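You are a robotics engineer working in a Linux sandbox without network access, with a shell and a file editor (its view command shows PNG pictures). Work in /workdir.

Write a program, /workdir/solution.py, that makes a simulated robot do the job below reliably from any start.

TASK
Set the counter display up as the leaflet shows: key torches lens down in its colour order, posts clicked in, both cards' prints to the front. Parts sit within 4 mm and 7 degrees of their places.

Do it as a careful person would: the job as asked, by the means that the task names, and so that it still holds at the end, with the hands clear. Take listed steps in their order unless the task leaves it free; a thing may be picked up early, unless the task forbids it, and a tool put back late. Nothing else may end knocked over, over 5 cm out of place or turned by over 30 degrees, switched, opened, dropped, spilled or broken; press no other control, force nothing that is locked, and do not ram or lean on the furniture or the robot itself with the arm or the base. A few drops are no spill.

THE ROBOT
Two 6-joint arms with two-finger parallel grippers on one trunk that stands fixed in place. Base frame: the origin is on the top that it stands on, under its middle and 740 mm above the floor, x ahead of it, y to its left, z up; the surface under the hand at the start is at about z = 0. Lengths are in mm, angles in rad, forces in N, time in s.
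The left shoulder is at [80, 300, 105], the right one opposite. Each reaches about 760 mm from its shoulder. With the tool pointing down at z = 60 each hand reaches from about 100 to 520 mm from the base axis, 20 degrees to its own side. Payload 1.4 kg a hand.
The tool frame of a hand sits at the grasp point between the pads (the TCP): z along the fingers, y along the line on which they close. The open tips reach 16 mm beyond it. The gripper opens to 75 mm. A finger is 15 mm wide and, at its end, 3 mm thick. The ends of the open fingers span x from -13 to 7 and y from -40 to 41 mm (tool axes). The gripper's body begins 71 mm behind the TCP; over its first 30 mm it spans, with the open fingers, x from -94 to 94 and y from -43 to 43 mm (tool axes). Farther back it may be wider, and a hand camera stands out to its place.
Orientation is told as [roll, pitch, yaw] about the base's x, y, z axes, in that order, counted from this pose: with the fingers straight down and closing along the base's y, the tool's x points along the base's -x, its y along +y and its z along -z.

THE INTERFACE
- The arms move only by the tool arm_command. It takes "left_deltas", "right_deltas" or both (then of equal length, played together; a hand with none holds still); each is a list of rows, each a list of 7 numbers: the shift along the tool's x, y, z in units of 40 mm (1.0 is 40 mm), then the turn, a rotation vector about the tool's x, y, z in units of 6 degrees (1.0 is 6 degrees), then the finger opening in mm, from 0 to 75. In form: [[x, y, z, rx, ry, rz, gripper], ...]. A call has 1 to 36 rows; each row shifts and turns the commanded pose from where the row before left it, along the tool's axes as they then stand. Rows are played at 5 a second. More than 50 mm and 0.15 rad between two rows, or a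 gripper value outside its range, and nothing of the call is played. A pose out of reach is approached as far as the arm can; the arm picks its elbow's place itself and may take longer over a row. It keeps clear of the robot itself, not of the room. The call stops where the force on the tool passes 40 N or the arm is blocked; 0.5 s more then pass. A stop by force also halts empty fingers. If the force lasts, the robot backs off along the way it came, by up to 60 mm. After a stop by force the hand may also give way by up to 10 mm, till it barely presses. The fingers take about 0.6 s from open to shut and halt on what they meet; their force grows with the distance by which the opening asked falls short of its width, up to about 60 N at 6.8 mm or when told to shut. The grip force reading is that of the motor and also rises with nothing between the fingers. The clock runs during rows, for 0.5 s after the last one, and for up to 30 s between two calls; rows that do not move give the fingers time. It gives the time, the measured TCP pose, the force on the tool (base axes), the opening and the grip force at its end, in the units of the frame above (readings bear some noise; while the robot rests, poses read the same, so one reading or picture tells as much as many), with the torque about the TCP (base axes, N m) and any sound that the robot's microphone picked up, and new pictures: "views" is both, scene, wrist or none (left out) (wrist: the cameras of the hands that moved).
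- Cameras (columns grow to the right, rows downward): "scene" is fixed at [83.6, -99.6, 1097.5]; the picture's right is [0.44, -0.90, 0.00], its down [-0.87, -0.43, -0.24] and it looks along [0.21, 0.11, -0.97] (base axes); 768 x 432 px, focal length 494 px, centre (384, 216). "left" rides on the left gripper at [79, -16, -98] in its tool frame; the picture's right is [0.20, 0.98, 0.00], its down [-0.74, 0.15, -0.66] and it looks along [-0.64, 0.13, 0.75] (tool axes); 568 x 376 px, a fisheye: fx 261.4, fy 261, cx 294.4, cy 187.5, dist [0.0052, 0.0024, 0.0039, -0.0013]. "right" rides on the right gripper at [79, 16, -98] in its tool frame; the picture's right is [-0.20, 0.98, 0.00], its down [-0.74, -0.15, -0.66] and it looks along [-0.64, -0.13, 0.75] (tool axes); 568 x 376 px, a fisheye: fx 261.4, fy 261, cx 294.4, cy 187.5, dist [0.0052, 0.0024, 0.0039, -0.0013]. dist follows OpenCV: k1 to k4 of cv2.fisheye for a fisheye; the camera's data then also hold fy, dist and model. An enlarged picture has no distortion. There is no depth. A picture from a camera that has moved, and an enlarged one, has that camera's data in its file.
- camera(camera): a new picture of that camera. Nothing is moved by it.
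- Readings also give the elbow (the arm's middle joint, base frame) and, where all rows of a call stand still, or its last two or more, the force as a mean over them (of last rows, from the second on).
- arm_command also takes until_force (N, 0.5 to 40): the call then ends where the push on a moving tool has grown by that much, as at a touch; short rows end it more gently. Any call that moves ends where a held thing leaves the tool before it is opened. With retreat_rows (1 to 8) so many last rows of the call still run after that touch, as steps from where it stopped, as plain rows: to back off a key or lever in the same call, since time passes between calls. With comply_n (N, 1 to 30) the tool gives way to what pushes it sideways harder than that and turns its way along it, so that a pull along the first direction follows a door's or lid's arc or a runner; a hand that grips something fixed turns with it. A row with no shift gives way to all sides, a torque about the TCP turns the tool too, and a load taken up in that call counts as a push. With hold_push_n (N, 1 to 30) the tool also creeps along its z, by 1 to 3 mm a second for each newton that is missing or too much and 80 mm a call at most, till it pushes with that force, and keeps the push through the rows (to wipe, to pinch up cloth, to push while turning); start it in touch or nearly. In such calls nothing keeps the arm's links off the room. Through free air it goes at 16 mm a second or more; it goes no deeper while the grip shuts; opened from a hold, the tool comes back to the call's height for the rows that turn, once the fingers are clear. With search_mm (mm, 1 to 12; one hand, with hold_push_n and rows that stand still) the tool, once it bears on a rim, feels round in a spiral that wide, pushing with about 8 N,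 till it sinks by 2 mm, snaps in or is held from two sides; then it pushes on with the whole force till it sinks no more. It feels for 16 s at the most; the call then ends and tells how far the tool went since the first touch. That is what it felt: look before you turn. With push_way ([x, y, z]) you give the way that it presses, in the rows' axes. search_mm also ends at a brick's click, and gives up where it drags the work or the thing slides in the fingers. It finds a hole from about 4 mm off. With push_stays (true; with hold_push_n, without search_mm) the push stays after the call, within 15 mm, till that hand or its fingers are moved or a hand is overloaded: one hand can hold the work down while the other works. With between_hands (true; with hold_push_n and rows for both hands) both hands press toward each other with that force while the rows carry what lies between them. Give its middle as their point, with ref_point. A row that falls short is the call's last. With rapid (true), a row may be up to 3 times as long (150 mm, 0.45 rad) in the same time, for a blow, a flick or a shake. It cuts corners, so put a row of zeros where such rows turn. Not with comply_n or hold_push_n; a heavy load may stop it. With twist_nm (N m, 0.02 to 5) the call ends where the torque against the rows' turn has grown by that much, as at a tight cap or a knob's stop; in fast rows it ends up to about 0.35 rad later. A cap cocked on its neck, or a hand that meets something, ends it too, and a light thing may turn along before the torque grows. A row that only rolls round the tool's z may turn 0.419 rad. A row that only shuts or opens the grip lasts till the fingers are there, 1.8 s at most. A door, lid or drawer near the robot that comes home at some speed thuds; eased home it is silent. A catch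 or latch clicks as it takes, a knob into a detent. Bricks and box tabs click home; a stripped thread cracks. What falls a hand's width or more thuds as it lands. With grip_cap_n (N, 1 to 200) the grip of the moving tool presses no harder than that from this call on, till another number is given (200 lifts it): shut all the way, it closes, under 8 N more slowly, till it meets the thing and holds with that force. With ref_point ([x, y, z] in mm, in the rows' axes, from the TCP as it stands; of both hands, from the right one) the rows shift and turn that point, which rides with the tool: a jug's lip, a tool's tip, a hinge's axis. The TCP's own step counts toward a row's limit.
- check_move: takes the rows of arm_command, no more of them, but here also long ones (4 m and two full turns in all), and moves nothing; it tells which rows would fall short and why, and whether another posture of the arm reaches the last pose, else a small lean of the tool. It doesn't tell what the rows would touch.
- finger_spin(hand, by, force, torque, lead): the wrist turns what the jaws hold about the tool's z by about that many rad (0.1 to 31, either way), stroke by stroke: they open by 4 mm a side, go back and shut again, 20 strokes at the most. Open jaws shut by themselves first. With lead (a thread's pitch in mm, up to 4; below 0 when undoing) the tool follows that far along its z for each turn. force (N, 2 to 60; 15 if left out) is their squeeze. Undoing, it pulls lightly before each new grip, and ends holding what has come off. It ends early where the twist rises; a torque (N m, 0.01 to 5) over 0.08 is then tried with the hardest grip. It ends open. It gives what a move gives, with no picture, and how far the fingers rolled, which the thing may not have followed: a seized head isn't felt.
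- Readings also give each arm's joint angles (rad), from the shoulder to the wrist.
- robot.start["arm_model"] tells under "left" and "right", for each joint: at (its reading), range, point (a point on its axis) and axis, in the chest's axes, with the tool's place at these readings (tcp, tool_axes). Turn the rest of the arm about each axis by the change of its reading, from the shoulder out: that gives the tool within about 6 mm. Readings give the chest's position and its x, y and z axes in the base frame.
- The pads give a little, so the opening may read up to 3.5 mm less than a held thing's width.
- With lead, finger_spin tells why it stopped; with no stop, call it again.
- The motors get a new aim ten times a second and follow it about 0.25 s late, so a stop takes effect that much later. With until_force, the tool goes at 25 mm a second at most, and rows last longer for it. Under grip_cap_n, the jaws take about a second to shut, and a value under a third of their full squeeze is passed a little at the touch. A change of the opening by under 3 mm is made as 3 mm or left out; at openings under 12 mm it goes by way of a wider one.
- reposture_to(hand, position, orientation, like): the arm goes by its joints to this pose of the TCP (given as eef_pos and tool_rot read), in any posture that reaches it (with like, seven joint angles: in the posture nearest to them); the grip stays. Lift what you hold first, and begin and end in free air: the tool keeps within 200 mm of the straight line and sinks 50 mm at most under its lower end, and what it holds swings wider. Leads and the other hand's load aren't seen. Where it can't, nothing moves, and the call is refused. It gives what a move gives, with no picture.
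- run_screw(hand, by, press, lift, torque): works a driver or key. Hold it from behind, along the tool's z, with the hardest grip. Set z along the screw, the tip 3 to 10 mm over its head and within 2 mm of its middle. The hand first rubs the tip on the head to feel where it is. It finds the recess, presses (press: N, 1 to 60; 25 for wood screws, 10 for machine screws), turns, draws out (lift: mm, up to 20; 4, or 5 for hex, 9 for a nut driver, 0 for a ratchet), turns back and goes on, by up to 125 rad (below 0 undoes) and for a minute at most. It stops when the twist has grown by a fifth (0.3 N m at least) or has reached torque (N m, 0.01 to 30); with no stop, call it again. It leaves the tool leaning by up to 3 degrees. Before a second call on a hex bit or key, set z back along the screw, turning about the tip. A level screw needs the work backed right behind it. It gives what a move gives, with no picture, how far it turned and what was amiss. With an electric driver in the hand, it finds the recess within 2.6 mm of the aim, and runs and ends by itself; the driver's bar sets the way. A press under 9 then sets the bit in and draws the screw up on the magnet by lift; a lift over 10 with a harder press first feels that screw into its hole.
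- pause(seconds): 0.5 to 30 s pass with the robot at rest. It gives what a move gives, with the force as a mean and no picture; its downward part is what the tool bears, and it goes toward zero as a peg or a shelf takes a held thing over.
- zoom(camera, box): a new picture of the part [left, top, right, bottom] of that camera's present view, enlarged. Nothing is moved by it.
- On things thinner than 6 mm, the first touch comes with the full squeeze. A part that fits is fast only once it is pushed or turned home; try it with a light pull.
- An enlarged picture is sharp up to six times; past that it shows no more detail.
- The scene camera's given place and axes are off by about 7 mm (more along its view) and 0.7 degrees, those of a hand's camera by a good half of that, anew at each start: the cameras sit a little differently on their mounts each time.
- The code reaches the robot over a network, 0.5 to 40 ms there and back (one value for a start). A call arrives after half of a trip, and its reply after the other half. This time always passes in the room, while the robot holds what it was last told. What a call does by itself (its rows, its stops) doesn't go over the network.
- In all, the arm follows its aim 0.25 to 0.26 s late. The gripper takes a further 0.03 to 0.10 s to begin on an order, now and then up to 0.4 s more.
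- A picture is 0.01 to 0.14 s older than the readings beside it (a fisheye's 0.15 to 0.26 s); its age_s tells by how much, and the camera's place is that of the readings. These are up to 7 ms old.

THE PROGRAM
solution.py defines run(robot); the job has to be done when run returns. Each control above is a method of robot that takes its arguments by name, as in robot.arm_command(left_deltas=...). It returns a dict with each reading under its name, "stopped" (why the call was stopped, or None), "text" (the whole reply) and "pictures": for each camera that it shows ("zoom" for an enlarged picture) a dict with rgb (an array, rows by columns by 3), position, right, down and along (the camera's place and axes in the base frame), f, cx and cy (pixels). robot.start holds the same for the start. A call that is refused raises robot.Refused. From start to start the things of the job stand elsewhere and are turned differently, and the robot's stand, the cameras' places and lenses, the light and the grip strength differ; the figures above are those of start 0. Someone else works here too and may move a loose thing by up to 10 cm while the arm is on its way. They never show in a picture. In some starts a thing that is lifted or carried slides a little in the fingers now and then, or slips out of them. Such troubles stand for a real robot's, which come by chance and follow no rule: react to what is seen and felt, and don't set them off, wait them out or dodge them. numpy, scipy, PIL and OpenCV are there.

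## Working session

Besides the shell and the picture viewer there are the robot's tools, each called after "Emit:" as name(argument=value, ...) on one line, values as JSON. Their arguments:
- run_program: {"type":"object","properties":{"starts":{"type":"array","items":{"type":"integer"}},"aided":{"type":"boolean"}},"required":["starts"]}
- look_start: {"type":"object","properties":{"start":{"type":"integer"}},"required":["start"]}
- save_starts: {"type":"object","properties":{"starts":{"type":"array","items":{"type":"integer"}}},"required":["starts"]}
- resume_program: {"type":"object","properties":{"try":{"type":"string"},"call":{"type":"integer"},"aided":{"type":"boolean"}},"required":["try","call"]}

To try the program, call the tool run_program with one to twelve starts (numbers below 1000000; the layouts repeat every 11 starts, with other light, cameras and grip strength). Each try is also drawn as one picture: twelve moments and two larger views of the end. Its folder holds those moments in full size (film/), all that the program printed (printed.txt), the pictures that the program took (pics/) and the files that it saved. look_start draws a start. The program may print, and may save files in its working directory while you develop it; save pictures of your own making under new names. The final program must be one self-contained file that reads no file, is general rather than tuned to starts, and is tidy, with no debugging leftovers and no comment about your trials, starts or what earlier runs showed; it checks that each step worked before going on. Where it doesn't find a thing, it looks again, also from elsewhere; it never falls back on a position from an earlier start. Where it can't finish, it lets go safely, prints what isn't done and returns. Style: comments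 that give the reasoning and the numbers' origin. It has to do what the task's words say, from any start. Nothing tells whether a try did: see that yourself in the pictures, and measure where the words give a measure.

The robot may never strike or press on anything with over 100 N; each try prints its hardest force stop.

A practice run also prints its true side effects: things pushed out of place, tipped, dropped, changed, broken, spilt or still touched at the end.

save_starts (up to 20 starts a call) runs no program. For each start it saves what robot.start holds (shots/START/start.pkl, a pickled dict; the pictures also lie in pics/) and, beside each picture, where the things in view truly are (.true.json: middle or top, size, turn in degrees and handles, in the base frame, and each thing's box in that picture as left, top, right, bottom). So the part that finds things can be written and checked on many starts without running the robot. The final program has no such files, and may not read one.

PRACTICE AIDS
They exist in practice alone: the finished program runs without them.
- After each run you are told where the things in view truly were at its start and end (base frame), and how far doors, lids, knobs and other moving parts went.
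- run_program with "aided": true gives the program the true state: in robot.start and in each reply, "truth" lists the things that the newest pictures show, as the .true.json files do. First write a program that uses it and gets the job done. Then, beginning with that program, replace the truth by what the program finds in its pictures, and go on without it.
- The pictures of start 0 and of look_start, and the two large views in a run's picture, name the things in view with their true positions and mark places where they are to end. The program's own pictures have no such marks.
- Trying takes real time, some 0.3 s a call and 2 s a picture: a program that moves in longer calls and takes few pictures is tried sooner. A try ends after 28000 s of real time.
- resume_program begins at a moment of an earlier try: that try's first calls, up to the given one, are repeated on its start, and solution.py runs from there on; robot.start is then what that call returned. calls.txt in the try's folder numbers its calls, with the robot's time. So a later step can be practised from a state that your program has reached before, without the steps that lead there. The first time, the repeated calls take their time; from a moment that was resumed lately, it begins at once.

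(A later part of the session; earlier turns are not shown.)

```bash
cd /workdir && cat src/j_skill.py
```

```text
# ----------------------------------------------------------------------------
# Taking, handing over and setting in
# ----------------------------------------------------------------------------
class Worker(Cell):
    def confirm(self, hand, thing):
        """Looks whether a thing, and what it stands on, is still where the plan has it."""
        loose, before = thing.stack[0], thing.pose
        if self.in_sight(hand, loose) > 0.15:
            group = [member for member in self.group(loose) if not member.shape.smooth or member is loose]
            view = self.close_view(hand, group, 20)
            if not self.follow(view, group):
                if loose.parent is None:
                    self.lose(loose)
                raise Trouble(f"the {loose.name} is not where it was")
        distance, angle = apart(before, thing.pose)
        if distance > 15 or angle > 12 * DEG:
            raise Trouble(f"the {loose.name} has moved")

    def look_over(self, things):
        """Looks from ever new places till each thing is made out in its seat, three times at the most.
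        One that was twice in sight and never made out counts as lost."""
        looks, made_out, used, back = dict.fromkeys(things, 0), set(), [], things[0].stack[0].pose[:3, 1]

        def favour(along):
            # The rows and the cards show best from the front or the back.
            return (0.5 + np.abs(along @ back)) * np.min([np.ones(len(along))] + [norm(along - way, axis=1) for way in used], 0)

        for _ in range(8):
            pending = [thing for thing in looks if looks[thing] < 3]
            if not pending:
                break
            points = np.array([apply(thing.pose, thing.shape.box[-1] * Z) for thing in pending])
            hand = self.move_to_see([hand for hand in self.hands.values() if hand.held is None], points, np.ones(len(points)), (170, 380), favour)
            used.append(hand.camera.pose[:3, 2])
            self.confirm(hand, pending[0].stack[0])
            for thing in pending:
                # A card that is seen edge on tells nothing.
                sides = np.ptp(thing.shape.box, axis=0)
                breadth = np.abs(unit(hand.camera.pose[:3, 3] - thing.centre) @ thing.pose[:3, :3]) @ (sides.min() / sides)
                if self.in_sight(hand, thing) > 0.35 and breadth > 0.25:
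                    looks[thing] += 1
                    if self.follow(self.close_view(hand, [thing]), [thing]):
                        made_out.add(thing)
                        looks[thing] += 3 * all(np.less(thing.seat.miss(thing), (3, 5 * DEG)))
        missing = [thing for thing in things if looks[thing] > 1 and thing not in made_out]
        for thing in missing:
            self.lose(thing)
        if missing:
            raise Trouble("not seen in its seat: " + ", ".join(thing.name for thing in missing))

    def look_in_hand(self, hand):
        return self.follow(self.close_view(hand, [hand.held]), [hand.held])

    def grip(self, hand, thing, grasp):
        """Comes to a grasp in stages, with a look at each, and shuts the fingers on the thing."""
        tool, width, opening, _ = grasp
        q, obstacles = hand.posture(thing.pose @ tool)[None], Obstacles(self.fixed_blocks() + self.thing_blocks([thing]))
        opening = max((opening, released(width)), key=lambda opening: min(hand.clearance(q, obstacles, opening, True)[0], 3))
        way = hand.way_out(thing.pose @ tool, opening)
        hand.travel(hand.posture(moved(thing.pose @ tool, way)), opening)
        self.confirm(hand, thing)
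        hand.settle(moved(thing.pose @ tool, 0.5 * way), 1.5)
        view = self.close_view(hand, [thing])
        if not self.follow(view, thing.stack):
            self.confirm(hand, thing)
        if len(thing.stack) > 1:
            self.follow(view, [thing])
        hand.settle(thing.pose @ tool, 0.8, tries=4)
        slip = to_vector(inv(hand.pose) @ thing.pose @ tool)
        hand.jaws(0, thing.kind.squeeze)
        # The pads give, so the opening reads up to 3.5 mm under the width.
        if not max(width - 5, 0.6) < hand.opening < width + 2.5:
            missed = hand.opening
            hand.jaws(opening)
            hand.glide(moved(hand.pose, way))
            raise Trouble(f"the fingers shut to {missed:.0f} mm on the {thing.name}, not to {width:.0f} mm")
        self.origins.setdefault(thing, thing.pose)
        # The pads have centred the thing and turned it flat against them.
        thing.put(hand.pose @ from_vector(slip * (1, 0, 1, 0, 1, 0)) @ inv(tool), SLID / 3, SLID, hand, hand.pose)
        hand.held, hand.held_width, hand.failures = thing, hand.opening, 0

    def take(self, hand, thing, grasp):
        rise = thing.seat.depth + 15 if thing.seat else 30
        self.grip(hand, thing, grasp)
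        hand.glide(moved(hand.pose, rise * Z), pace=8)
        self.look_in_hand(hand)

    def let_go(self, hand):
        """Opens and draws back. The command is first set to where the hand is, so that it does not spring."""
        opening = released(hand.held_width + 1)
        hand.held = None
        hand.glide(hand.pose, free=False)
        hand.jaws(opening)
        hand.back_out()

    def hand_over(self, giver, pose, grasp):
        thing = giver.held
        giver.travel(giver.posture(pose @ inv(thing.local)))
        self.look_in_hand(giver)
        giver.settle(pose @ inv(thing.local), 2)
        taker = self.other(giver)
        self.grip(taker, thing, grasp)
        self.let_go(giver)
        self.look_in_hand(taker)

    def second_eye(self, hand, points, final):
        """Brings the other hand's camera to look across the way of this one's, which judges depth poorly.
        Failing that, the scene camera (None) may have a free view."""
        ray = unit(points.mean(0) - hand.camera.pose[:3, 3])
        for distances in ((170, 340), (340, 560)):
            try:
                return [self.move_to_see([self.other(hand)], points, np.ones(len(points)), distances,
                                         lambda along: norm(np.cross(along, ray), axis=1) - 0.3, hand.blocks(final))]
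            except NoWay:
                continue
        return [None] if self.in_sight(None, hand.held) > 0.5 else []

    def sight(self, eyes, thing, seat, points):
        """Pictures that show a thing and its seat together. Tells whether the thing was made out in one."""
        seen = False
        for eye in eyes:
            view = self.view(eye, np.vstack([points, apply(thing.pose, thing.shape.box)]))
            self.follow(view, seat.parent.stack + list(seat.guides))
            seen |= self.follow(view, [thing])
        return seen

    def lower(self, hand, seat, twin, eyes, points, offset):
        """Lines the held thing up over the seat's mouth and lowers it. Tells whether it went all the way down."""
        thing = hand.held

        def tool(height, aside=np.zeros(3)):
            return moved(seat.pose @ shift(*offset, height) @ twin @ inv(thing.local), aside)

        def down():
            return (inv(seat.pose) @ thing.pose)[2, 3] < seat.catch + 1.3

        for gap, near in ((6, 1.2), (3, 0.6)):
            hand.settle(tool(seat.depth + gap), near, thing.local[:3, 3])
            if not self.sight(eyes, thing, seat, points):
                raise Trouble(f"the {thing.name} can't be made out in the hand")
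        hand.settle(tool(seat.depth + 2), 0.5, thing.local[:3, 3])
        for height in np.arange(seat.depth - 6, 0, -15):
            hand.glide(tool(height), pace=5, free=False)
            if (inv(seat.pose) @ thing.pose)[2, 3] > height + 5:
                return False
        # The soft arm presses with some 0.4 N for each mm of overshoot; a small circle helps the chamfers.
        for over, radius in ((2, 0), (5, 0), (5, 1.5)):
            for angle in range(0, 361 if radius else 1, 90):
                hand.glide(tool(-over, radius * level(angle)), pace=5, free=False)
                if down():
                    return True
        return False

    def set_in(self, hand, seat, twin):
        thing = hand.held
        hovers = hand.posture(moved(seat.pose @ twin @ inv(thing.local), np.outer(seat.depth + np.array([40, 30, 20, 12]), Z)))
        hand.travel(hovers[np.minimum(leeway(hovers), 0.08).argmax()])
        self.confirm(hand, seat.parent)
        self.look_in_hand(hand)
        (x, y, _), top = thing.shape.box[-1], seat.depth
        points = apply(seat.pose, box((-x - 12, x + 12), (-y - 12, y + 12), (top - 5, top + 15)))
        hand.settle(seat.pose @ shift(z=top + 10) @ twin @ inv(thing.local), 2, thing.local[:3, 3])
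        mouth = apply(seat.pose, box((-x, 0, x), (-y, 0, y), (top + 2, top + 15)))
        eyes = self.second_eye(hand, mouth, hand.posture(seat.pose @ twin @ inv(thing.local))) + [hand]
        self.snapped = False
        hand.failures += 1  # till it lets go
        # The chamfers catch 2 mm; if the pictures mislead by more, it is tried beside the place that they show.
        for offset in [(0, 0), (0, 0)] + [(2.5, 0), (0, 2.5), (-2.5, 0), (0, -2.5)] * (hand.failures > 1):
            went_in = False
            try:
                went_in = self.lower(hand, seat, twin, eyes, points, offset)
            finally:
                if not (went_in or hand.emptied()):
                    hand.glide(moved(hand.pose, (top + 8 - (inv(seat.pose) @ thing.pose)[2, 3]) * Z), pace=6, free=False)
            if went_in:
                break
        else:
            raise Trouble(f"the {thing.name} does not go into its seat")
        self.release_in(hand, seat)
        if not self.sight(eyes, thing, seat, points):
            self.look_over([thing])

    def release_in(self, hand, seat):
        """Presses the held thing home if the seat has a catch, and leaves it there."""
        thing = hand.held
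        if seat.catch:
            self.press_home(hand, seat)
        slack = CAUGHT if seat.catch else SPUN if thing.shape.smooth else LIFTED
        spun = yaw_of(inv(seat.pose) @ thing.pose) * thing.shape.smooth
        thing.put(seat.pose @ shift(z=seat.catch * (not seat.clicked)) @ turn(z=spun), slack / 2, slack, seat.parent)
        thing.seat = seat
        self.let_go(hand)

    def press_home(self, hand, seat):
        """Presses ever harder till the catch is heard. Friction takes a fifth, so the last try is just under 40 N."""
        q, point = hand.q.copy(), hand.held.centre
        hand.jaws(0, 60)
        with contextlib.suppress(Trouble):
            for force in np.unique(np.minimum((16, 24, 32, 40, 46), hand.strength(q, point))):
                if not self.snapped:
                    hand.press(q, point, force)
        seat.clicked = self.snapped
        with contextlib.suppress(Trouble):
            hand.press(q, point, 2)

    def press_anew(self, thing, whim):
        """Takes a part that has not clicked in by the grasp in which a hand presses hardest."""
        plan, seat = Plan(self, thing, whim), thing.seat
        costs = {hand: plan.picking(hand) + 3 * plan.weakness(hand, [thing.pose])[0] for hand in self.hands.values()}
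        hand = min(costs, key=lambda hand: costs[hand].min())
        if np.isinf(costs[hand].min()):
            raise NoWay(f"no grasp reaches the {thing.name}")
        self.snapped = False
        self.grip(hand, thing, plan.grasps[costs[hand].argmin()])
        self.release_in(hand, seat)

    def lay_down(self, hand, pose):
        thing = hand.held
        hand.travel(hand.posture(moved(pose @ inv(thing.local), 35 * Z)))
        self.look_in_hand(hand)
        hand.settle(moved(pose @ inv(thing.local), 6 * Z), 1.5)
        self.put_down(hand, pose)

    def put_down(self, hand, pose):
        thing = hand.held
        hand.glide(moved(pose @ inv(thing.local), -2.5 * Z), pace=4, free=False)
        thing.put(on_table(*thing.pose[:2, 3], yaw_of(thing.pose @ inv(pose))) @ shift(*-pose[:2, 3]) @ pose, NUDGED, NUDGED)
        self.let_go(hand)
        self.confirm(hand, thing)

    def recover(self, trouble):
        """After a trouble: a hand that has lost its load forgets it, and the thing is sought round that place."""
        print(f"{trouble}; trying again")
        for hand in self.hands.values():
            hand.doubt(self.belief.P, 0.0 if isinstance(trouble, NoWay) else 0.5)
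            if hand.held is not None and hand.emptied():
                thing, hand.held = hand.held, None
                self.lose(thing)

    def put_all_down(self):
        """Lays whatever a hand holds on the nearest free place."""
        for hand in self.hands.values():
            thing = hand.held
            if thing is None:
                continue
            rest = max(thing.kind.rests, key=lambda rest: rest[2, :3] @ thing.pose[2, :3])
            x, y, yaw = self.random.normal(size=(3, 800)) * self.random.uniform(0, 1, 800) * [[150], [200], [1]]
            poses = on_table(thing.pose[0, 3] + x, thing.pose[1, 3] + y, yaw_of(thing.pose @ inv(rest)) + yaw) @ rest
            plan = Plan(self, thing)
            costs = plan.leaving(hand, poses)[:, -1] + shortfall(room(thing.kind, poses, plan.blocks), 3, 30) + np.hypot(x, y) / 50 + np.abs(yaw)
            if not np.isfinite(costs.min()):
                raise NoWay(f"no place to lay the {thing.name} down")
            self.lay_down(hand, poses[costs.argmin()])

    def bring(self, thing, seat):
        """Takes one planned step after another, till the thing is seen to sit in its seat."""
        troubles = 0
        for step_count in range(30):
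            try:
                self.search([part.stack[0] for part in (thing, seat.parent)])
                # What has clicked in, or carries other parts, or is shut in by them, is not taken out again.
                bound = seat.clicked or any(len(self.group(part)) > 1 for part in (thing, *seat.guides))
                if seat.holds(thing, 3, 5) or (thing.seat is seat and bound):
                    return
                if thing.seat is seat and seat.catch:
                    self.press_anew(thing, 0.7 * step_count)
                    continue
                hand, step, *details = Plan(self, thing, 0.7 * troubles).next_step(seat)
                if step == "take":
                    self.take(hand, thing, *details)
                else:
                    {"set in": self.set_in, "hand over": self.hand_over, "lay down": self.lay_down}[step](hand, *details)
            except Trouble as trouble:
                troubles += 1
                self.recover(trouble)
                if troubles > 10:
                    break
        raise Trouble(f"the {thing.name} could not be brought to its place")

    def level_way(self, hand, thing, tool, goal):
        """The height and poses by which a tray goes to a goal: it slides if it can, else it goes low over the parts."""
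        obstacles = Obstacles(self.fixed_blocks() + self.thing_blocks([thing]), -np.inf)
        line = hand.frames_at(np.linspace(*hand.posture(np.array([thing.pose, goal]) @ tool), 25))[6] @ inv(tool)
        line = on_table(line[:, 0, 3], line[:, 1, 3], yaw_of(line))
        outward = np.sin(np.linspace(0, np.pi, 25))[:, None] * unit((line[:, :3, 3] - hand.local[:3, 3]) * (1, 1, 0))
        # The rack is held far from its centre of mass, so it can only slide. The way may bow round what is in it.
        for bow, height in itertools.product((0, -50, 50, -100), (0, 48, 72) if thing.kind is BASE else (0,)):
            way = moved(line, bow * outward)
            q = hand.posture(moved(way @ tool, height * Z))
            if leeway(q).min() > 0.02 and hand.clearance(q, obstacles, 30, load=apply(inv(tool), thing.kind.points)).min() > 8 + height / 6:
                return height, way
        return None

    def best_move(self, thing, poses, costs):
        """The cheapest move to one of these poses: (cost, hand, grasp, goal, level way or None)."""
        plan, options = Plan(self, thing), []
        poses, costs = poses[np.isfinite(costs)], costs[np.isfinite(costs)]
        for hand in self.hands.values():
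            picking = plan.picking(hand)
            plan.costs[hand][np.isinf(picking)] = np.inf
            total = picking + plan.leaving(hand, poses) + costs[:, None]
            for k in np.argsort(total.min(1))[:min(40, np.isfinite(total).any(1).sum())]:
                if options and total[k].min() > min(option[0] for option in options):
                    break
                grasp = plan.grasps[total[k].argmin()]
                if thing.kind not in (BASE, RACK):
                    options.append((total[k].min(), hand, grasp, poses[k], None))
                elif way := self.level_way(hand, thing, grasp[0], poses[k]):
                    options.append((total[k].min() + way[0] / 50, hand, grasp, poses[k], way))
        return min(options, key=lambda option: option[0], default=(np.inf, None, None, None, None))

    def move(self, thing, hand, grasp, goal, level_way):
        if hand is None:
            raise NoWay(f"no way to move the {thing.name}")
        if level_way is None:
            self.take(hand, thing, grasp)
            self.lay_down(hand, goal)
            return
        height, way = level_way
        self.other(hand).park()
        self.grip(hand, thing, grasp)
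        if height:
            hand.settle(moved(way[0] @ inv(thing.local), height * Z), 3, tries=3)
            self.look_in_hand(hand)
        hand.trace(hand.posture(moved(way @ inv(thing.local), (height + 1) * Z)))
        hand.settle(moved(goal @ inv(thing.local), (height > 0) * 10 * Z), 4, tries=2)
        hand.droop[:] = 0
        self.put_down(hand, goal)

    def clear_away(self, thing, wanted):
        """Lays a part elsewhere, turned much as it is, since the blocks in wanted need its place."""
        x, y, yaw = self.random.uniform((130, self.side_wall + 150, -0.6), (480, self.far_left - 100, 0.6), (1200, 3)).T
        poses = on_table(x, y, yaw) @ shift(*-thing.centre[:2]) @ thing.pose
        costs = shortfall(room(thing.kind, poses, self.fixed_blocks() + self.thing_blocks([thing])), 20, 55)
        costs += shortfall(room(thing.kind, poses, wanted), 60, 110) + np.hypot(x - thing.centre[0], y - thing.centre[1]) / 150
        self.move(thing, *self.best_move(thing, poses, costs)[1:])
```

```bash
cd /workdir && cat src/k_job.py src/i_plan.py
```

```text
# ----------------------------------------------------------------------------
# The job
# ----------------------------------------------------------------------------
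class Job(Worker):
    def __init__(self, robot):
        super().__init__(robot)
        self.leaflet, self.rack, self.base = self.add(LEAFLET), self.add(RACK), self.add(BASE)
        self.tall_step, self.low_step = self.add(TALL_STEP), self.add(LOW_STEP)
        self.torches = [self.add(kind) for kind in 2 * list(TORCHES.values())]
        self.caps = [self.add(CAP), self.add(CAP)]
        self.posts, self.header, self.price = [self.add(POST), self.add(POST)], self.add(HEADER), self.add(PRICE)
        for thing, x, y, depth in ((self.posts[0], -100, 0, 20), (self.posts[1], 100, 0, 20), (self.header, 0, 52, 14), (self.price, 0, 0, 10)):
            # The posts stand upright on their feet; a card may lean by 5 degrees in its slot.
            foot, leaning = shift(x, y, RACK_TOP), np.array([1, 1, 1, 1 if x else 2, 1, 1])
            thing.put(foot, spread(0.3, 0.05, 0.4, 0.2) * leaning, spread(0.5, 0.3, 1.3, 0.5) * leaning, self.rack, foot)
            thing.seat = Seat(self.rack, thing.home, depth)
        self.order, self.places = None, []

    def survey(self):
        for hand in self.hands.values():
            hand.rise()
            self.calibrate(hand)
            hand.park()
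        loose = [thing for thing in self.things if thing.parent is None]
        self.search(loose)
        # Other work begins some way to the left of the job's things.
        self.far_left = max(self.leaflet.centre[1] + 420, max(thing.centre[1] for thing in loose) + 130)
        # An arm's errors come apart only in views from several postures.
        for hand in 2 * [self.left, self.right]:
            points = np.array([thing.centre for thing in loose])
            with contextlib.suppress(NoWay):
                self.move_to_see([hand], points, self.random.uniform(0.2, 1, len(loose)), (220, 380))
                self.take_bearings(hand, 3)

    def read_leaflet(self):
        points = apply(self.leaflet.pose, LEAFLET_DISCS)
        readings, hand, inward = [], None, (self.leaflet.pose @ LEAFLET_LEAN)[:3, 1]
        for _ in range(6):
            order = colour_order(self.close_view(hand, [Fixture(LEAFLET.sketch, self.leaflet.pose)]), self.leaflet)
            if order and order in readings:
                self.order = order
                self.places = self.seats()
                return
            readings.append(order)
            with contextlib.suppress(NoWay):
                hand = self.move_to_see(self.hands.values(), points, np.ones(8), (200, 450), lambda along: along @ inward)
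                self.wide_view(hand)
        raise Trouble("the leaflet's colours could not be read twice alike")

    def place_base(self):
        """An arm reaches all seats well with the base 320 mm off and turned 65 degrees from facing it: the fingers
        have to lean along the header card to get high enough, and the wrist leans outward much better than aside."""
        foot = min((hand.local[:3, 3] for hand in self.hands.values()), key=lambda foot: norm(foot - self.rack.centre))
        inward, random, n = -np.sign(foot[1]), self.random, 1500
        reach, bearing = random.normal(325, 50, n), inward * random.uniform(-20, 75, n) * DEG
        places = on_table(foot[0] + reach * np.cos(bearing), foot[1] + reach * np.sin(bearing),
                          bearing + (random.choice((-1, 1), n) * random.normal(65, 16, n) - 90) * DEG)
        small = [self.low_step, self.tall_step] + self.torches + self.caps
        for attempt in range(12):
            try:
                self.put_all_down()
                self.search([self.base] + small)
                poses = np.array([self.base.pose, *places])
                out = poses[:, :3, 3] - foot
                facing = np.arccos((unit(out) * poses[:, :3, 1]).sum(1).clip(-1, 1)) / DEG
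                costs = ((norm(out, axis=1) - 320) / 40) ** 2 + ((facing - 65) / 12) ** 2
                costs += ((inward * np.arctan2(out[:, 1], out[:, 0]) / DEG - 20) / 25) ** 2
                # The hand leans toward the same end of the header card at the rack as at the base.
                costs += 8 * np.maximum(0, -(unit(out) * poses[:, :3, 0]).sum(1) * (unit(self.rack.pose[:3, 3] - foot) @ self.rack.pose[:3, 0]))
                # The hand needs room round the display. A part nearer than 40 mm is cleared away, at a price.
                costs += shortfall(room(BASE, poses, self.thing_blocks([self.base] + small)), 25, 130)
                costs += shortfall(room(BASE, poses, self.fixed_blocks()), 15, 50)
                gaps = np.array([room(BASE, poses, thing.blocks()) for thing in small])
                costs += np.minimum(shortfall(gaps, 40, 75), 4).sum(0)
                cost, *move = self.best_move(self.base, places, costs[1:])
                stay = not cost < costs[0] - 1.5 - 0.5 * attempt
                goal = self.base.pose if stay else move[2]
                in_the_way = [thing for thing in small if room(BASE, goal[None], thing.blocks())[0] < 40]
                if in_the_way:
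                    self.clear_away(random.choice(in_the_way), placed(goal, BASE.blocks))
                elif stay:
                    return
                else:
                    self.move(self.base, *move)
            except Trouble as trouble:
                self.recover(trouble)

    def seats(self):
        """The seats in the leaflet's order, each with the parts that fit it."""
        # The low step goes first: beside the tall one there would be no room for a finger.
        seats = [(Seat(self.base, shift(0, y, BASE_TOP), 4.8), [step]) for step, y in ((self.low_step, -29.1), (self.tall_step, 20.9))]
        for (step, x), colour in zip(itertools.product((self.tall_step, self.low_step), CUPS), self.order):
            seats.append((Seat(step, shift(x, 0, step.shape.box[-1, 2] - CUP_DEPTH), CUP_DEPTH),
                          [torch for torch in self.torches if torch.kind is TORCHES[colour]]))
        sockets = [Seat(self.base, shift(x, 59.05, BASE_TOP), 20, catch=2) for x in (-100, 100)]
        seats += [(socket, [post]) for socket, post in zip(sockets, self.posts)]
        seats.append((Seat(self.base, shift(0, 59.05, BASE_TOP + GROOVE_FOOT), POST_LENGTH - GROOVE_FOOT, self.posts), [self.header]))
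        seats += [(Seat(post, shift(z=POST_LENGTH - CAP_DEPTH), CAP_DEPTH), self.caps) for post in self.posts]
        return seats + [(Seat(self.base, shift(0, -63.2, BASE_TOP), 9.7), [self.price])]

    def fill(self, seat, parts):
        free = [part for part in parts if part.seat is seat] or [part for part in parts if part.seat is None or part.parent is self.rack]
        part = min(free, key=lambda part: norm(part.centre - seat.pose[:3, 3]) - 1000 * isinstance(part.parent, Hand))
        if part in (self.header, self.price) and part.parent is self.rack:
            self.draw_rack_near()
        self.bring(part, seat)

    def draw_rack_near(self):
        """A card is taken with the fingers in its plane, which shortens the reach; if need be the rack is drawn nearer."""
        seats = {parts[0]: seat for seat, parts in self.places if parts[0] in (self.header, self.price)}
        for _ in range(4):
            try:
                self.put_all_down()
                self.search([self.rack])
                x, y, yaw = self.random.normal((-50, 0, 0), (50, 50, 0.35), (800, 3)).T
                places = shift(*self.rack.pose[:2, 3]) @ on_table(x, y, yaw) @ turn(z=yaw_of(self.rack.pose))
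                costs = np.zeros(len(places) + 1)
                for other in [other for other in seats if other.parent is self.rack]:
                    plan = Plan(self, other, without=[self.rack])
                    plan.aim_for(seats[other])
                    poses = np.array([self.rack.pose, *places]) @ other.local
                    costs += np.min([(plan.taking(hand, poses) + plan.finish[hand]).min(1) for hand in self.hands.values()], 0)
                if costs[0] < min(costs.min() + 5, 14):
                    break
                gaps = room(RACK, places, self.fixed_blocks() + self.thing_blocks([self.rack]))
                costs = costs[1:] + shortfall(gaps, 12, 50) + np.hypot(x, y) / 50 + np.abs(yaw) * 3
                self.move(self.rack, *self.best_move(self.rack, places, costs)[1:])
            except Trouble as trouble:
                self.recover(trouble)

    def return_rack(self):
        if self.rack not in self.origins:
            return
        home = self.origins[self.rack]
        for _ in range(4):
            try:
                self.put_all_down()
                self.search([self.rack])
                distance, angle = apart(self.rack.pose, home)
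                if distance < 25 and angle < 12 * DEG:
                    return
                x, y, yaw = self.random.normal(0, (8, 8, 0.05), (100, 3)).T
                self.move(self.rack, *self.best_move(self.rack, home @ on_table(x, y, yaw), np.hypot(x, y) / 5)[1:])
            except Trouble as trouble:
                self.recover(trouble)
        raise Trouble("the rack is not back in its place")

    def undone(self, places, distance=4, angle=7):
        return [parts[0].name for seat, parts in places if not any(seat.holds(part, distance, angle) for part in parts)]

    def complete(self, places):
        """Fills the seats in their order, then looks them all over, since a finger may have brushed an earlier part."""
        for _ in range(4):
            for seat, parts in places:
                self.fill(seat, parts)
            try:
                self.look_over([part for seat, parts in places for part in parts if part.seat is seat])
                if not self.undone(places, 3, 5):
                    return
            except Trouble as trouble:
                self.recover(trouble)

    def work(self):
        self.survey()
        self.read_leaflet()
        self.place_base()
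        # The torches are looked over while the posts and the header card don't yet bar the way to them.
        self.complete(self.places[:10])
        try:
            for seat, parts in self.places[10:]:
                self.fill(seat, parts)
        finally:
            self.return_rack()
        self.complete(self.places)

    def withdraw(self):
        """Leaves both hands empty and clear of the work."""
        for step in (self.put_all_down, self.left.park, self.right.park):
            for _ in range(3):
                try:
                    step()
                    break
                except Trouble as trouble:
                    self.recover(trouble)


def run(robot):
    job = Job(robot)
    try:
        job.work()
    except Trouble as trouble:
        print(f"Stopped: {trouble}.")
    job.withdraw()
    undone = job.undone(job.places) if job.places else ["all parts"]
    print("Not in place: " + ", ".join(undone) if undone else "The display is set up.")
# ----------------------------------------------------------------------------
# Choosing hands and grasps
# ----------------------------------------------------------------------------
class Seat:
    """Where a part belongs: its pose on a parent, how deep it goes in there, other parts that guide it, and
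    how high above its place a catch holds it till it is pressed."""

    def __init__(self, parent, local, depth, guides=(), catch=0.0):
        self.parent, self.local, self.depth, self.guides, self.catch = parent, local, depth, guides, catch
        self.clicked = False

    @property
    def pose(self):
        return self.parent.pose @ self.local

    def miss(self, thing):
        """How far a thing's middle and its turn are off."""
        middle = shift(*thing.shape.centre)
        return min((apart(self.pose @ twin @ middle, thing.pose @ middle) for twin in thing.kind.twins), key=lambda m: m[1])

    def holds(self, thing, distance, angle):
        fast = self.clicked or not self.catch
        return thing.seat is self and thing.known and fast and all(np.less(self.miss(thing), (distance, angle * DEG)))


def shortfall(value, least, ample):
    """A cost that is 0 from ample on, grows to 4 at least, and bars what lies under that."""
    return np.where(value > least, 4 * (np.maximum(ample - value, 0) / (ample - least)) ** 2, np.inf)


def room(kind, poses, blocks):
    """The gap between a thing at these poses and some blocks, up to 150 mm."""
    return Obstacles(blocks, -np.inf).clearance(apply(poses, kind.points), 0, 150)


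class Plan:
    """The next step that brings a thing toward its seat.

    Working back from the seat, it keeps for each hand and grasp the cost of finishing and the step that begins
    it: setting the thing in, handing it over, or laying it on the table to take it anew. A torch lies on the
    flats by which it has to be set in, and many parts lie out of the reach of the hand that sets them."""

    def __init__(self, cell, thing, whim=0.0, without=()):
        self.cell, self.thing, self.whim = cell, thing, whim
        self.holder = thing.parent if isinstance(thing.parent, Hand) else None
        self.grasps = thing.kind.grasps + (thing.kind.makeshifts if self.holder is None else [self.holder.grasp()])
        self.tools, self.widths, self.openings, costs = map(np.array, zip(*self.grasps))
        self.blocks = cell.fixed_blocks() + cell.thing_blocks([thing, *without])
        self.obstacles = Obstacles(self.blocks)
        own = Obstacles(placed(inv(thing.pose), [b for member in cell.group(thing) for b in member.blocks()]), -np.inf)
        self.costs = {}
        for hand in cell.hands.values():
            gaps = np.minimum(hand.hand_clearance(self.tools, own, self.openings, True),
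                              hand.hand_clearance(self.tools, own, self.widths + 8, True))
            self.costs[hand] = np.where(gaps > 1, costs + whim * cell.random.random(len(costs)), np.inf)
            if self.holder:
                self.costs[hand][-1] = 0 if hand is self.holder else np.inf

    def access(self, hand, poses, lift, openings):
        """What it costs to have the thing at each pose in each grasp, and lifted from there (poses x grasps)."""
        tools = np.asarray(poses)[:, None] @ self.tools
        able = np.isfinite(self.costs[hand]) & (apply(tools, (-44, 0, -100))[..., 2] > 50)
        q = hand.posture(np.array([tools[able], moved(tools[able], lift * Z)]))
        costs, openings = shortfall(leeway(q).min(0), 0.03, 0.25), np.broadcast_to(openings, able.shape)[able]
        for refused in hand.refusals:
            costs += 8 * (np.abs(q[0] - refused).max(1) < 0.2)
        reached = np.flatnonzero(np.isfinite(costs))
        for k in np.array_split(reached, range(1000, len(reached), 1000)) if len(reached) else ():
            costs[k] += shortfall(np.minimum(hand.clearance(q[0, k], self.obstacles, openings[k], True),
                                             hand.clearance(q[1, k], self.obstacles, openings[k]) + 1), 0.8, 6)
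        result = np.full(able.shape, np.inf)
        result[able] = costs
        return result + self.whim * self.cell.random.random((len(result), 1))

    def taking(self, hand, poses, lift=30):
        return self.access(hand, poses, lift, self.openings) + self.costs[hand]

    def leaving(self, hand, poses, lift=30):
        return self.access(hand, poses, lift, released(self.widths))

    def picking(self, hand):
        """What each grasp costs where the thing is now. Where room is short, the fingers open less."""
        poses, lift = [self.thing.pose], self.thing.seat.depth + 15 if self.thing.seat else 30
        return np.minimum(self.taking(hand, poses, lift), self.leaving(hand, poses, lift) + self.costs[hand] + 3)[0]

    def weakness(self, hand, poses):
        """A cost for the grasps in which the hand can't press hard on the thing at these poses."""
        q = np.nan_to_num(hand.posture(np.asarray(poses)[:, None] @ self.tools))
        return (46 - hand.strength(q, poses[0][:3, 3])) / 6

    def offer(self, hand, costs, step):
        """Keeps the best of some ways to finish (ways x grasps) where they beat the ones known."""
        for grasp in np.flatnonzero(costs.min(0) < self.finish[hand]):
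            way = costs[:, grasp].argmin()
            self.finish[hand][grasp], self.steps[hand][grasp] = costs[way, grasp], step(way)

    def handovers(self, giver, taker, wanted):
        """Tries poses in the air between the arms, for the taker's best grasps and the giver's wanted ones."""
        random, worth = self.cell.random, self.finish[taker] + self.costs[taker]
        if not (wanted.any() and np.isfinite(worth).any()):
            return
        tools = moved(np.tile(np.eye(4), (2500, 1, 1)), random.uniform((150, -110, 90), (340, 110, 210), (2500, 3)))
        tools[:, :3, :3] = Rotation.from_quat(random.normal(size=(2500, 4))).as_matrix()
        back = shift(*40 * FINGER_BACK)
        costs = shortfall(leeway(taker.posture(np.array([tools, tools @ back]))).min(0), 0.05, 0.3)
        tools, costs = tools[np.isfinite(costs)], costs[np.isfinite(costs)]
        for second in [k for k in np.argsort(worth)[:8] if np.isfinite(worth[k])]:
            hand = Obstacles(placed(self.tools[second], taker.hand_blocks(self.openings[second])), -np.inf)
            pair = shortfall(giver.hand_clearance(self.tools, hand, released(self.widths), True), 3, 12)
            firsts, poses = np.flatnonzero(np.isfinite(pair) & wanted), tools @ inv(self.tools[second])
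            held = poses[:, None] @ self.tools[firsts]
            q = giver.posture(np.array([held, held @ back]))
            total = np.full((len(poses), len(self.tools)), np.inf)
            total[:, firsts] = shortfall(leeway(q).min(0), 0.05, 0.3) + costs[:, None] + pair[firsts] + worth[second] + 4
            # The rest of the arms is checked only for the best few poses of each grasp.
            checked = np.full(total.shape, np.inf)
            for k, first in enumerate(firsts):
                best = [way for way in np.argsort(total[:, first])[:6] if total[way, first] < self.finish[giver][first]]
                if best:
                    gaps = np.minimum(giver.clearance(q[0, best, k], self.obstacles, 75),
                                      taker.clearance(taker.posture(tools[best]), self.obstacles, 75))
                    checked[best, first] = total[best, first] + shortfall(gaps, 15, 35)
            self.offer(giver, checked, lambda way: ("hand over", poses[way], self.grasps[second]))

    def set_downs(self):
        """Tries free places on the table, in each rest in which the thing is no more than twice as high as wide."""
        kind, random, finish = self.thing.kind, self.cell.random, {hand: costs.copy() for hand, costs in self.finish.items()}
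        for rest, oddness in zip(kind.rests, kind.oddness):
            size = np.ptp(apply(rest, kind.shape.box), axis=0)
            if size[2] > 2 * size[:2].min():
                continue
            x, y, yaw = random.uniform((150, -450, 0), (470, 450, 2 * np.pi), (900, 3)).T
            poses = on_table(x, y, yaw) @ shift(*-apply(rest, kind.shape.centre)[:2]) @ rest
            costs = shortfall(room(kind, poses, self.blocks), 20, 55) + 10 * oddness + 6
            best = np.argsort(costs)[:min(200, np.isfinite(costs).sum())]
            if len(best):
                poses, costs = poses[best], costs[best]
                costs += np.min([(self.taking(hand, poses) + finish[hand]).min(1) for hand in finish], 0)
                for hand in finish:
                    self.offer(hand, self.leaving(hand, poses) + costs[:, None], lambda way: ("lay down", poses[way]))

    def aim_for(self, seat):
        """Begins with the grasps in which a hand can set the thing in directly."""
        twins, flats = self.thing.kind.twins, self.thing.kind.flats
        unsteady = np.zeros(len(self.tools)) if flats is None else 30.0 * (np.abs(self.tools[:, :3, 1] @ flats) < 0.9)
        if self.holder:
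            unsteady[-1] += 6 * self.holder.failures
        self.finish, self.steps = {hand: np.full(len(self.tools), np.inf) for hand in self.costs}, {hand: {} for hand in self.costs}
        for hand in self.costs:
            poses = [seat.pose @ twin for twin in twins]
            costs = self.leaving(hand, poses, seat.depth + 12) + unsteady + (self.weakness(hand, poses) if seat.catch else 0)
            self.offer(hand, costs, lambda way: ("set in", seat, twins[way]))

    def next_step(self, seat):
        """The hand, and what it is to do: (hand, "take", grasp) or the step that begins the cheapest finish."""
        thing, hands = self.thing, list(self.costs)
        if self.holder:
            begin = {hand: np.r_[np.full(len(self.tools) - 1, np.inf), self.costs[hand][-1]] for hand in hands}
        else:
            begin = {hand: self.picking(hand) for hand in hands}
        # A makeshift is worth following up only if it reaches the thing where it is now.
        for hand in hands:
            self.costs[hand][(np.arange(len(self.tools)) >= len(thing.kind.grasps)) & np.isinf(begin[hand])] = np.inf
        self.aim_for(seat)
        # Each round lets the thing change hands or grasps once more; that is worth it only while the way is dear.
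        for limit in (7, 16, 26, np.inf):
            hand = min(hands, key=lambda hand: (begin[hand] + self.finish[hand]).min())
            grasp = (begin[hand] + self.finish[hand]).argmin()
            self.cost = begin[hand][grasp] + self.finish[hand][grasp]
            if self.cost < limit:
                return (hand, *(self.steps[hand][grasp] if self.holder else ("take", self.grasps[grasp])))
            if limit < 20:
                for giver, taker in (hands, hands[::-1]):
                    self.handovers(giver, taker, np.isfinite(begin[giver] if limit < 10 else self.costs[giver]))
            if 10 < limit < np.inf:
                self.set_downs()
        raise NoWay(f"no grasp brings the {thing.name} to its place")
```

```bash
cd /workdir && cat src/d_parts.py
```

```text
# ----------------------------------------------------------------------------
# The parts. All sizes were measured by fitting these shapes to close pictures. Each has its origin in the
# middle of its underside, x to the right and y to the back as it stands in the display.
# ----------------------------------------------------------------------------
COLOURS = {"table": (135, 155, 168), "navy": (70, 76, 100), "black": (62, 62, 60), "white": (215, 212, 200),
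           "grey": (135, 135, 133), "red": (200, 55, 50), "yellow": (220, 178, 45), "green": (70, 170, 80),
           "purple": (150, 95, 190), "blue": (45, 75, 150), "print": (175, 172, 160)}
TORCH_COLOURS = ("red", "yellow", "green", "purple")
HALF_TURN = turn(z=np.pi)
BASE_TOP, RACK_TOP, POST_LENGTH, GROOVE_FOOT, CUP_DEPTH, CAP_DEPTH = 10.0, 6.0, 155.0, 85.0, 15.0, 8.0
CUPS = (-72, -24, 24, 72)
LEAFLET_LEAN = turn(x=-31.2 * DEG)
LEAFLET_DISCS = apply(LEAFLET_LEAN, [(x, 0, z) for z in (55.1, 31.3) for x in (66, 89.2, 112.4, 135.2)])


def plate(hx, hy, radius, top, y=0.0):
    arc = radius * np.array([(np.cos(a) - 1, np.sin(a) - 1) for a in np.linspace(0, np.pi / 2, 5)]) + [hx, hy]
    return [(sx * u, y + sy * v, z) for u, v in arc for sx, sy, z in box((1, -1), (1, -1), (0, top))]


def wall(thickness, foot, top, lead):
    """The section of a wall round a seat, from the inside out, with its chamfered lead-in."""
    return [(0, foot), (thickness, foot), (thickness, top), (lead, top), (0, top - 1.15 * lead)]


def collar(x, y, hx, hy, section):
    """Four walls round a seat with the inner half sizes hx and hy."""
    outer = section[1][0]
    return ([[(x + e * (hx + outer), y + s * (hy + u), z) for u, z in section for e in (1, -1)] for s in (1, -1)]
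            + [[(x + s * (hx + u), y + e * hy, z) for u, z in section for e in (1, -1)] for s in (1, -1)])


def cup(x, foot, sides=20):
    # The polygon is a little wider than the circle, so that it has the same mean radius.
    angles, wider = np.linspace(0, 2 * np.pi, sides + 1), 1 + (np.pi / sides) ** 2 / 3
    return [[(x + wider * (13.63 + u) * np.cos(a), wider * (13.63 + u) * np.sin(a), z)
             for u, z in wall(3.37, foot, foot + CUP_DEPTH, 1.6) for a in pair] for pair in zip(angles, angles[1:])]


def oval(hx, front, back, z, power=2.0, sides=20):
    """A level section; a power over 2 makes it squarer than an ellipse."""
    angles = np.arange(sides) * 2 * np.pi / sides
    c, s = np.cos(angles), np.sin(angles)
    r = (np.abs(c) ** power + np.abs(s) ** power) ** (-1 / power)
    return np.c_[hx * r * c, (back + front) / 2 + (back - front) / 2 * r * s, np.full(sides, z)]


def painted(solids, colour):
    return [Piece(corners, colour) for corners in solids]


def outline_of(blocks, colour):
    """A rough shape from blocks."""
    return Shape([Piece(apply(T, np.array(plate(hx, hy, r, 2 * hz)) - [0, 0, hz]), colour) for T, (hx, hy, hz, r) in blocks])


def pinches(at, closing, approach, width, depth, leans, cost=0.0, room=8.0):
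    """Grasps (tool pose, width, opening, cost) that take a spot depth mm behind the fingertips.

    A positive lean tilts the hand toward its camera. The finger is a wedge whose middle runs 20 degrees off
    the tool's z, so a lean near that centres it on the spot and gives the camera its best view."""
    pad = shift(*(-FINGER_BACK * depth - (1, 0, TIP)))
    return [(from_axes(sign * np.array(closing), approach, np.array(at, float)) @ turn(y=-lean * DEG) @ pad,
             width, min(width + 2 * room, 75), cost + ((lean - 15) / (35 if lean > 15 else 25)) ** 2)
            for sign in (1, -1) for lean in leans]


def level(angle):
    return np.array([np.cos(angle * DEG), np.sin(angle * DEG), 0])


def lying(shape, *turns):
    """The poses in which a shape rests on the table after these turns."""
    return [moved(T, -Z * apply(T, shape.corners)[:, 2].min()) for T in turns]


class Kind:
    """One sort of part: how it looks, what room it takes, how it rests and how it may be taken."""

    def __init__(self, name, shape, blocks, rests=(np.eye(4),), grasps=(), squeeze=25, twins=(np.eye(4),), signs=None,
                 flats=None, makeshifts=()):
        self.name, self.shape, self.blocks, self.rests = name, shape, blocks, rests
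        # If flats is given, it is steady enough to be set in only with the pads closing along that axis.
        self.grasps, self.squeeze, self.twins, self.flats = list(grasps), squeeze, twins, flats
        # Further grasps, which serve only to get it out of an awkward place.
        self.makeshifts = list(makeshifts)
        # It is sought by the colours in signs and by a rough shape. It most likely rests in the first way.
        self.oddness = [0.0] + [0.2 if T[2, 2] ** 2 > 0.9 else 0.1 for T in rests[1:]]
        self.yaws = (0, 360)
        colour = shape.pieces[0].colour
        self.signs = signs or (("white", "grey") if colour in ("white", "grey") else (colour,))
        self.sketch = shape if len(shape.pieces) < 12 else outline_of(blocks, colour)
        # Points along the blocks' edges, for the room that it needs while it is carried.
        points = []
        for T, size in blocks:
            for k in range(3):
                spans = [(-h, h) for h in size[:3]]
                spans[k] = np.linspace(-size[k], size[k], 2 + int(size[k] / 15))
                points.append(apply(T, box(*spans)))
        self.points = np.unique(np.vstack(points).round(3), axis=0)


LEANS = (-45, -30, -15, 0, 12, 24, 36, 48, 60)
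ON_SIDES = (turn(x=np.pi / 2), turn(x=-np.pi / 2))
BOTH_WAYS = (np.eye(4), HALF_TURN)


def base_kind():
    solids = [plate(116, 72, 6, BASE_TOP)] + collar(0, -63.2, 40.6, 2, wall(3.7, BASE_TOP, 19.6, 1.5))
    blocks = [block((-116, 116), (-72, 72), (0, BASE_TOP), 6), block((-44.3, 44.3), (-68.9, -57.5), (0, 19.6))]
    for y in (20.9, -29.1):
        solids += collar(0, y, 96.65, 20.63, wall(3.2, BASE_TOP, 14.7, 1.2))
    for x in (-100, 100):
        solids += collar(x, 59.05, 9.2, 7.2, wall(3.6, BASE_TOP, 30, 1.5))
        blocks += [block((x - 12.8, x + 12.8), (48.2, 69.9), (0, 30)), block((0.966 * x, x), (-53, 44.7), (0, 14.7))]
    blocks += [block((-100, 100), ys, (0, 14.7)) for ys in ((-53, -49.7), (-8.5, 0.3), (41.5, 44.7))]
    # It is too wide for the hand; the two ribs between its pockets run over its centre of mass.
    grasps = pinches((0, -4.1, 13.4), Y, -Z, 8.8, 1.5, (0, 8, 16), room=9)
    return Kind("base", Shape(painted(solids, "navy")), blocks, grasps=grasps, squeeze=60)


def step_kind(name, height):
    deck = height - CUP_DEPTH
    shape = Shape(painted([box((-96, 96), (-20, 20), (0, deck))] + [p for x in CUPS for p in cup(x, deck)], "white"))
    blocks = [block((-96, 96), (-20, 20), (0, deck))] + [block((x - 17, x + 17), (-17, 17), (deck, height), 17) for x in CUPS]
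    grasps = pinches((0, 0, max(deck - 10, 5)), Y, -Z, 40, 8 if deck > 15 else 1.5, LEANS, room=6)
    for x, angle in itertools.product(CUPS[1:3], range(0, 180, 30)):
        grasps += pinches((x, 0, height - 5), level(angle), -Z, 34, 6, LEANS, 0.5 + deck / 30, room=4.5)
    for side in (Y, -Y):  # for a step that lies on its side
        grasps += pinches((0, 0, deck / 2) + 8 * side, Z, -side, deck, 8, LEANS, 2, room=6)
    grasps += pinches((0, 0, deck / 2), Y, Z, 40, 8, LEANS, 2, room=6)
    # At the end of its reach the hand leans far outward, for which only the rim of a cup leaves room.
    rims = [grasp for x, angle in itertools.product(CUPS, range(0, 180, 30))
            for grasp in pinches((x, 0, height - 3), level(angle), -Z, 34, 3, (-45, -30, -15, 24, 36, 48), 3 + abs(x) / 30, room=4)]
    return Kind(name, shape, blocks, lying(shape, np.eye(4), *ON_SIDES, turn(x=np.pi)), grasps, 35, BOTH_WAYS, makeshifts=rims)


def torch_kind(colour):
    """Its z runs from the lens to the tail, and its white crank lies toward -y."""
    head = [oval(r, -r, r, z) for r, z in ((12.9, 0), (12.65, 7), (12.3, 14), (10.35, 22))]
    body = [oval(*s, 2.2) for s in ((9.6, -10, 10.5, 22), (9.7, -13.8, 14.6, 26), (10.6, -15.2, 17, 31), (11.6, -15.6, 17.9, 38),
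                                    (11.4, -15.8, 17.7, 45), (10.45, -15.1, 16.5, 51), (8.85, -12, 14.1, 56),
                                    (6.7, -8.1, 10.7, 59.5), (3.3, -1.8, 5.8, 62.4))]
    rim = oval(6.6, -19.2, 18.3, 0, 3.4)[:, :2]
    crank = [(k * x - 0.4 - 0.02 * z, y, 40.5 + m * z) for x, z in rim
             for k, y, m in ((1, -13.4, 1), (0.86, -17.2 + 1.6 * max(0, z / 18.5) ** 2 - 0.02 * z, 0.9))]
    lens = [Piece(np.vstack([oval(r, -r, r, z) for z in (front, 1)]), name) for r, front, name in ((10.4, -0.04, "grey"), (8.95, -0.08, "white"))]
    shape = Shape(painted([np.vstack(head), np.vstack(body)], colour) + [Piece(crank, "white")] + lens, True)
    blocks = [block((-12.8, 12.8), (-12.8, 12.8), (0, 23), 12.8), block((-11.5, 11.5), (-15, 18), (25, 56), 10.5),
              block((-7, 7), (-10, 13), (56, 62.5), 6), block((-5, 5), (-18, -12), (22, 50), 3), block((-4, 4), (-16.4, -12), (50, 59), 2)]
    # It lies on its head's rim and its body, rolled 15 degrees toward the crank.
    rests = [shift(z=12.8) @ turn(y=93 * DEG) @ turn(z=roll * DEG) for roll in (165, 15)] + [np.eye(4)]
    # The flats of the body are for setting it in; the head is for picking it up. Neither touches the crank or
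    # the switch beside the neck.
    grasps = [(T, w, o, cost + 3 * (T[1, 0] > 0)) for T, w, o, cost in pinches((0, 0, 42), X, -Z, 23, 10, (0, 15, 25, 35, 50))]
    for angle in (-30, -15, 0, 15, 30, 150, 165, 180, 195, 210):
        grasps += pinches((0, 0, 8), level(angle + 90), -level(angle), 25.3, 7.5, LEANS)
    # Close to an arm's foot the camera may bar these; then it is drawn out by its round belly or by its two ends.
    makeshifts = []
    for angle in (-15, 0, 15, 165, 180, 195):
        makeshifts += pinches((0, 1, 31.2), Z, -level(angle), 62.4, 3, LEANS, 4)
        for skew, width, cost in ((0, 35, 2.5), (-0.6, 38, 5), (0.6, 38, 5)):
            makeshifts += pinches((0, 0, 42), unit(level(angle + 90) + skew * Z), -level(angle), width, 4, LEANS, cost)
    return Kind(colour + " torch", shape, blocks, rests, grasps, 20, flats=X, makeshifts=makeshifts)


def post_kind():
    top = POST_LENGTH
    lips = [[(x * hx, s * y, z) for x in (1, -1) for hx, y, z in (
        (9, 2.1, GROOVE_FOOT), (9, 7, GROOVE_FOOT), (9, 7, top - 3), (9, 2.1, top - 3), (8, 6, top), (8, 3.65, top))] for s in (1, -1)]
    web = [(x * hx, s * 2.1, z) for x in (1, -1) for s in (1, -1) for hx, z in ((3.1, GROOVE_FOOT), (3.1, top - 3.2), (1.55, top))]
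    shape = Shape(painted([box((-9, 9), (-7, 7), (0, GROOVE_FOOT)), web] + lips, "white"))
    grasps = []
    for closing, across, width in ((X, Y, 18), (Y, X, 14)):
        # From a lean of 36 degrees on, the post's foot is out of the camera's view.
        for leans, cost in ((LEANS[:6], 0), (LEANS[6:] + (75,), 1.5)):
            grasps += pinches((0, 0, top - 16), closing, -Z, width, 10, leans, cost)
        for side in (across, -across):
            grasps += pinches((0, 0, 85), closing, side, width, 3.5, LEANS, 2)
    return Kind("post", shape, [block((-9, 9), (-7, 7), (0, top))],
                lying(shape, np.eye(4), ON_SIDES[0], turn(y=np.pi / 2)), grasps, 40, BOTH_WAYS)


def card_kind(name, hx, height, prints):
    """A card with the patches of its print, (colour, corners), on the side toward -y."""
    face = [(s * x, z) for s in (1, -1) for x, z in ((hx - 2, 0), (hx, 2), (hx, height))]
    pieces = [Piece([(x, y, z) for x, z in face for y in (-1.5, 1.5)], "white")]
    pieces += [Piece([(x, y, z) for x, z in corners for y in (-1.52 - 0.01 * k, -1.4)], colour)
               for k, (colour, corners) in enumerate(prints)]
    shape = Shape(pieces)
    depth = height / 10
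    grasps = pinches((0, 0, height - depth), Y, -Z, 3, depth, range(-60, 61, 10), room=7)
    for x in (-0.45 * hx, 0.45 * hx):  # off the middle it is less steady, but two hands can hold it at once
        grasps += pinches((x, 0, height - depth), Y, -Z, 3, depth, range(-60, 61, 15), 4, room=7)
    for side in (Y, -Y):  # for a card that lies flat
        grasps += pinches((0, 0, height / 2) + 0.3 * side, Z, -side, height, 0.5, (0,), 4, room=6)
    return Kind(name, shape, [block((-hx, hx), (-1.5, 1.5), (0, height))], lying(shape, *ON_SIDES), grasps, 20,
                signs=["white", "grey"] + [colour for colour, _ in prints])


def cap_kind():
    shape = Shape([Piece([(a * x, b * y, z) for a in (1, -1) for b in (1, -1)
                          for x, y, z in ((12, 10, 0), (12, 10, 13), (8, 6, 16))], "navy")])
    grasps = []
    for closing, across, width in ((X, Y, 24), (Y, X, 20)):
        grasps += pinches((0, 0, 8), closing, -Z, width, 4, range(-45, 226, 15))
        for side in (4, -4):  # for a cap that lies close to something
            grasps += pinches(8 * Z + side * across, closing, -Z, width, 4, (-36, -24, -12, 12), 3)
    # At the end of its reach the hand may be able to lean only about a diagonal.
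    corners = [grasp for x in (12, -12) for grasp in pinches((0, 0, 8), unit(np.array([x, 10, 0])), -Z, 30, 4, LEANS, 5)]
    rests = lying(shape, np.eye(4), ON_SIDES[0], turn(y=np.pi / 2), turn(x=np.pi))
    return Kind("cap", shape, [block((-12, 12), (-10, 10), (0, 16))], rests, grasps, 20, BOTH_WAYS, makeshifts=corners)


def rack_kind():
    """The holder in which the posts and cards stand at first; its origin is under the price card."""
    solids, blocks = [plate(124, 44, 3, RACK_TOP, 26)], [block((-124, 124), (-18, 70), (0, RACK_TOP))]
    grasps = []
    for x, y, hx, hy, top in ((-100, 0, 9.8, 7.8, 26), (100, 0, 9.8, 7.8, 26), (0, 0, 40.8, 2.1, 16), (0, 52, 97.2, 2.1, 20)):
        solids += collar(x, y, hx, hy, wall(3.2, RACK_TOP, top, 1.2))
        blocks.append(block((x - hx - 3.2, x + hx + 3.2), (y - hy - 3.2, y + hy + 3.2), (0, top)))
        if x:
            grasps += pinches((x, 0, 18), X, -Z, 26, 6, LEANS) + pinches((x, 0, 18), Y, -Z, 22, 6, LEANS)
    return Kind("rack", Shape(painted(solids, "grey")), blocks, grasps=grasps, squeeze=60, signs=("white", "grey", "blue", "yellow"))


def patch(xs, zs):
    return list(itertools.product(xs, zs))


def leaflet_kind():
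    """A leaning board. Its panel "FROM ABOVE" is a dark frame round two pale strips, with a disc for each torch."""
    def sheet(xs, zs, layer, colour):
        return Piece(apply(LEAFLET_LEAN, box(xs, (-0.05 * layer, 1), zs)), colour)

    panel = [sheet((45.4, 155.7), (10.3, 78.8), 1, "navy")] + [sheet((55, 146), zs, 2, "print") for zs in ((22.5, 40), (46.5, 64))]
    kind = Kind("leaflet", Shape([sheet((-211.5, 211.5), (0, 300), 0, "white")] + panel),
                placed(LEAFLET_LEAN, [block((-214, 214), (-2, 150), (0, 303))]), signs=("navy", "black") + TORCH_COLOURS)
    kind.sketch = Shape([sheet((33, 168), (2, 86), 0, "white")] + panel)
    kind.yaws = (-130, -49)  # it faces the robot
    return kind


BASE, RACK, POST, CAP, LEAFLET = base_kind(), rack_kind(), post_kind(), cap_kind(), leaflet_kind()
LOW_STEP, TALL_STEP = step_kind("low step", 23), step_kind("tall step", 47)
TORCHES = {colour: torch_kind(colour) for colour in TORCH_COLOURS}
HEADER = card_kind("header card", 96.5, 60, [("blue", patch((-96, 96), (0.6, 59.4))), ("white", oval(12, 16.7, 43.3, 0)[:, :2] - (77, 0)),
                                             ("white", patch((-70, -56.5), (21.5, 38.5))),
                                             ("yellow", patch([-56.5], (23.2, 36.8)) + patch([96], (1.5, 58.5)))])
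PRICE = card_kind("price card", 40, 34, [("red", patch((-39.4, 39.4), (0.6, 33.2))), ("white", oval(24, 11.5, 30.8, 0, 6, 32)[:, :2])])
FINGER_SHAPES = [Shape(painted([finger_points(pair, 100) * [1, side, 1] for pair in zip(FINGER[:, 0], FINGER[1:, 0])], "black"))
                 for side in (1, -1)]
WRIST_SHAPE = outline_of([block(*PALM), block((-77, -11), (-33, 33), (-166, -100), 33)], "black")
CAMERA_SHAPES = {side: Shape(painted([box((68, 108), (y - 18, y + 18), (-132, -92)),
                                      np.vstack([box([75], (y - 9, y + 9), (-128, -108)), box([-15], (-9, 9), (-135, -110))])], "black"))
                 for side, y in (("left", -16), ("right", 16))}
# The pole between the arms leans back to a joint and carries a head; triangulated from the scene pictures.
POLE_SHAPE = Shape(painted([box((-45, 45), (-45, 45), (0, 95)), box((-165, -60), (-70, 70), (635, 715))] + [
    np.vstack([box((x - 24, x + 24), (-24, 24), [z]) for x, z in ends]) for ends in (((0, 95), (-155, 546)), ((-155, 546), (-150, 680)))], "navy"))
LINK_SHAPES = {k: Shape([Piece(np.vstack([box(*[(v - 0.9 * r, v + 0.9 * r) for v in ball]) for *ball, r in balls]), "black")])
               for k, balls in LINK_BALLS.items()}
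```

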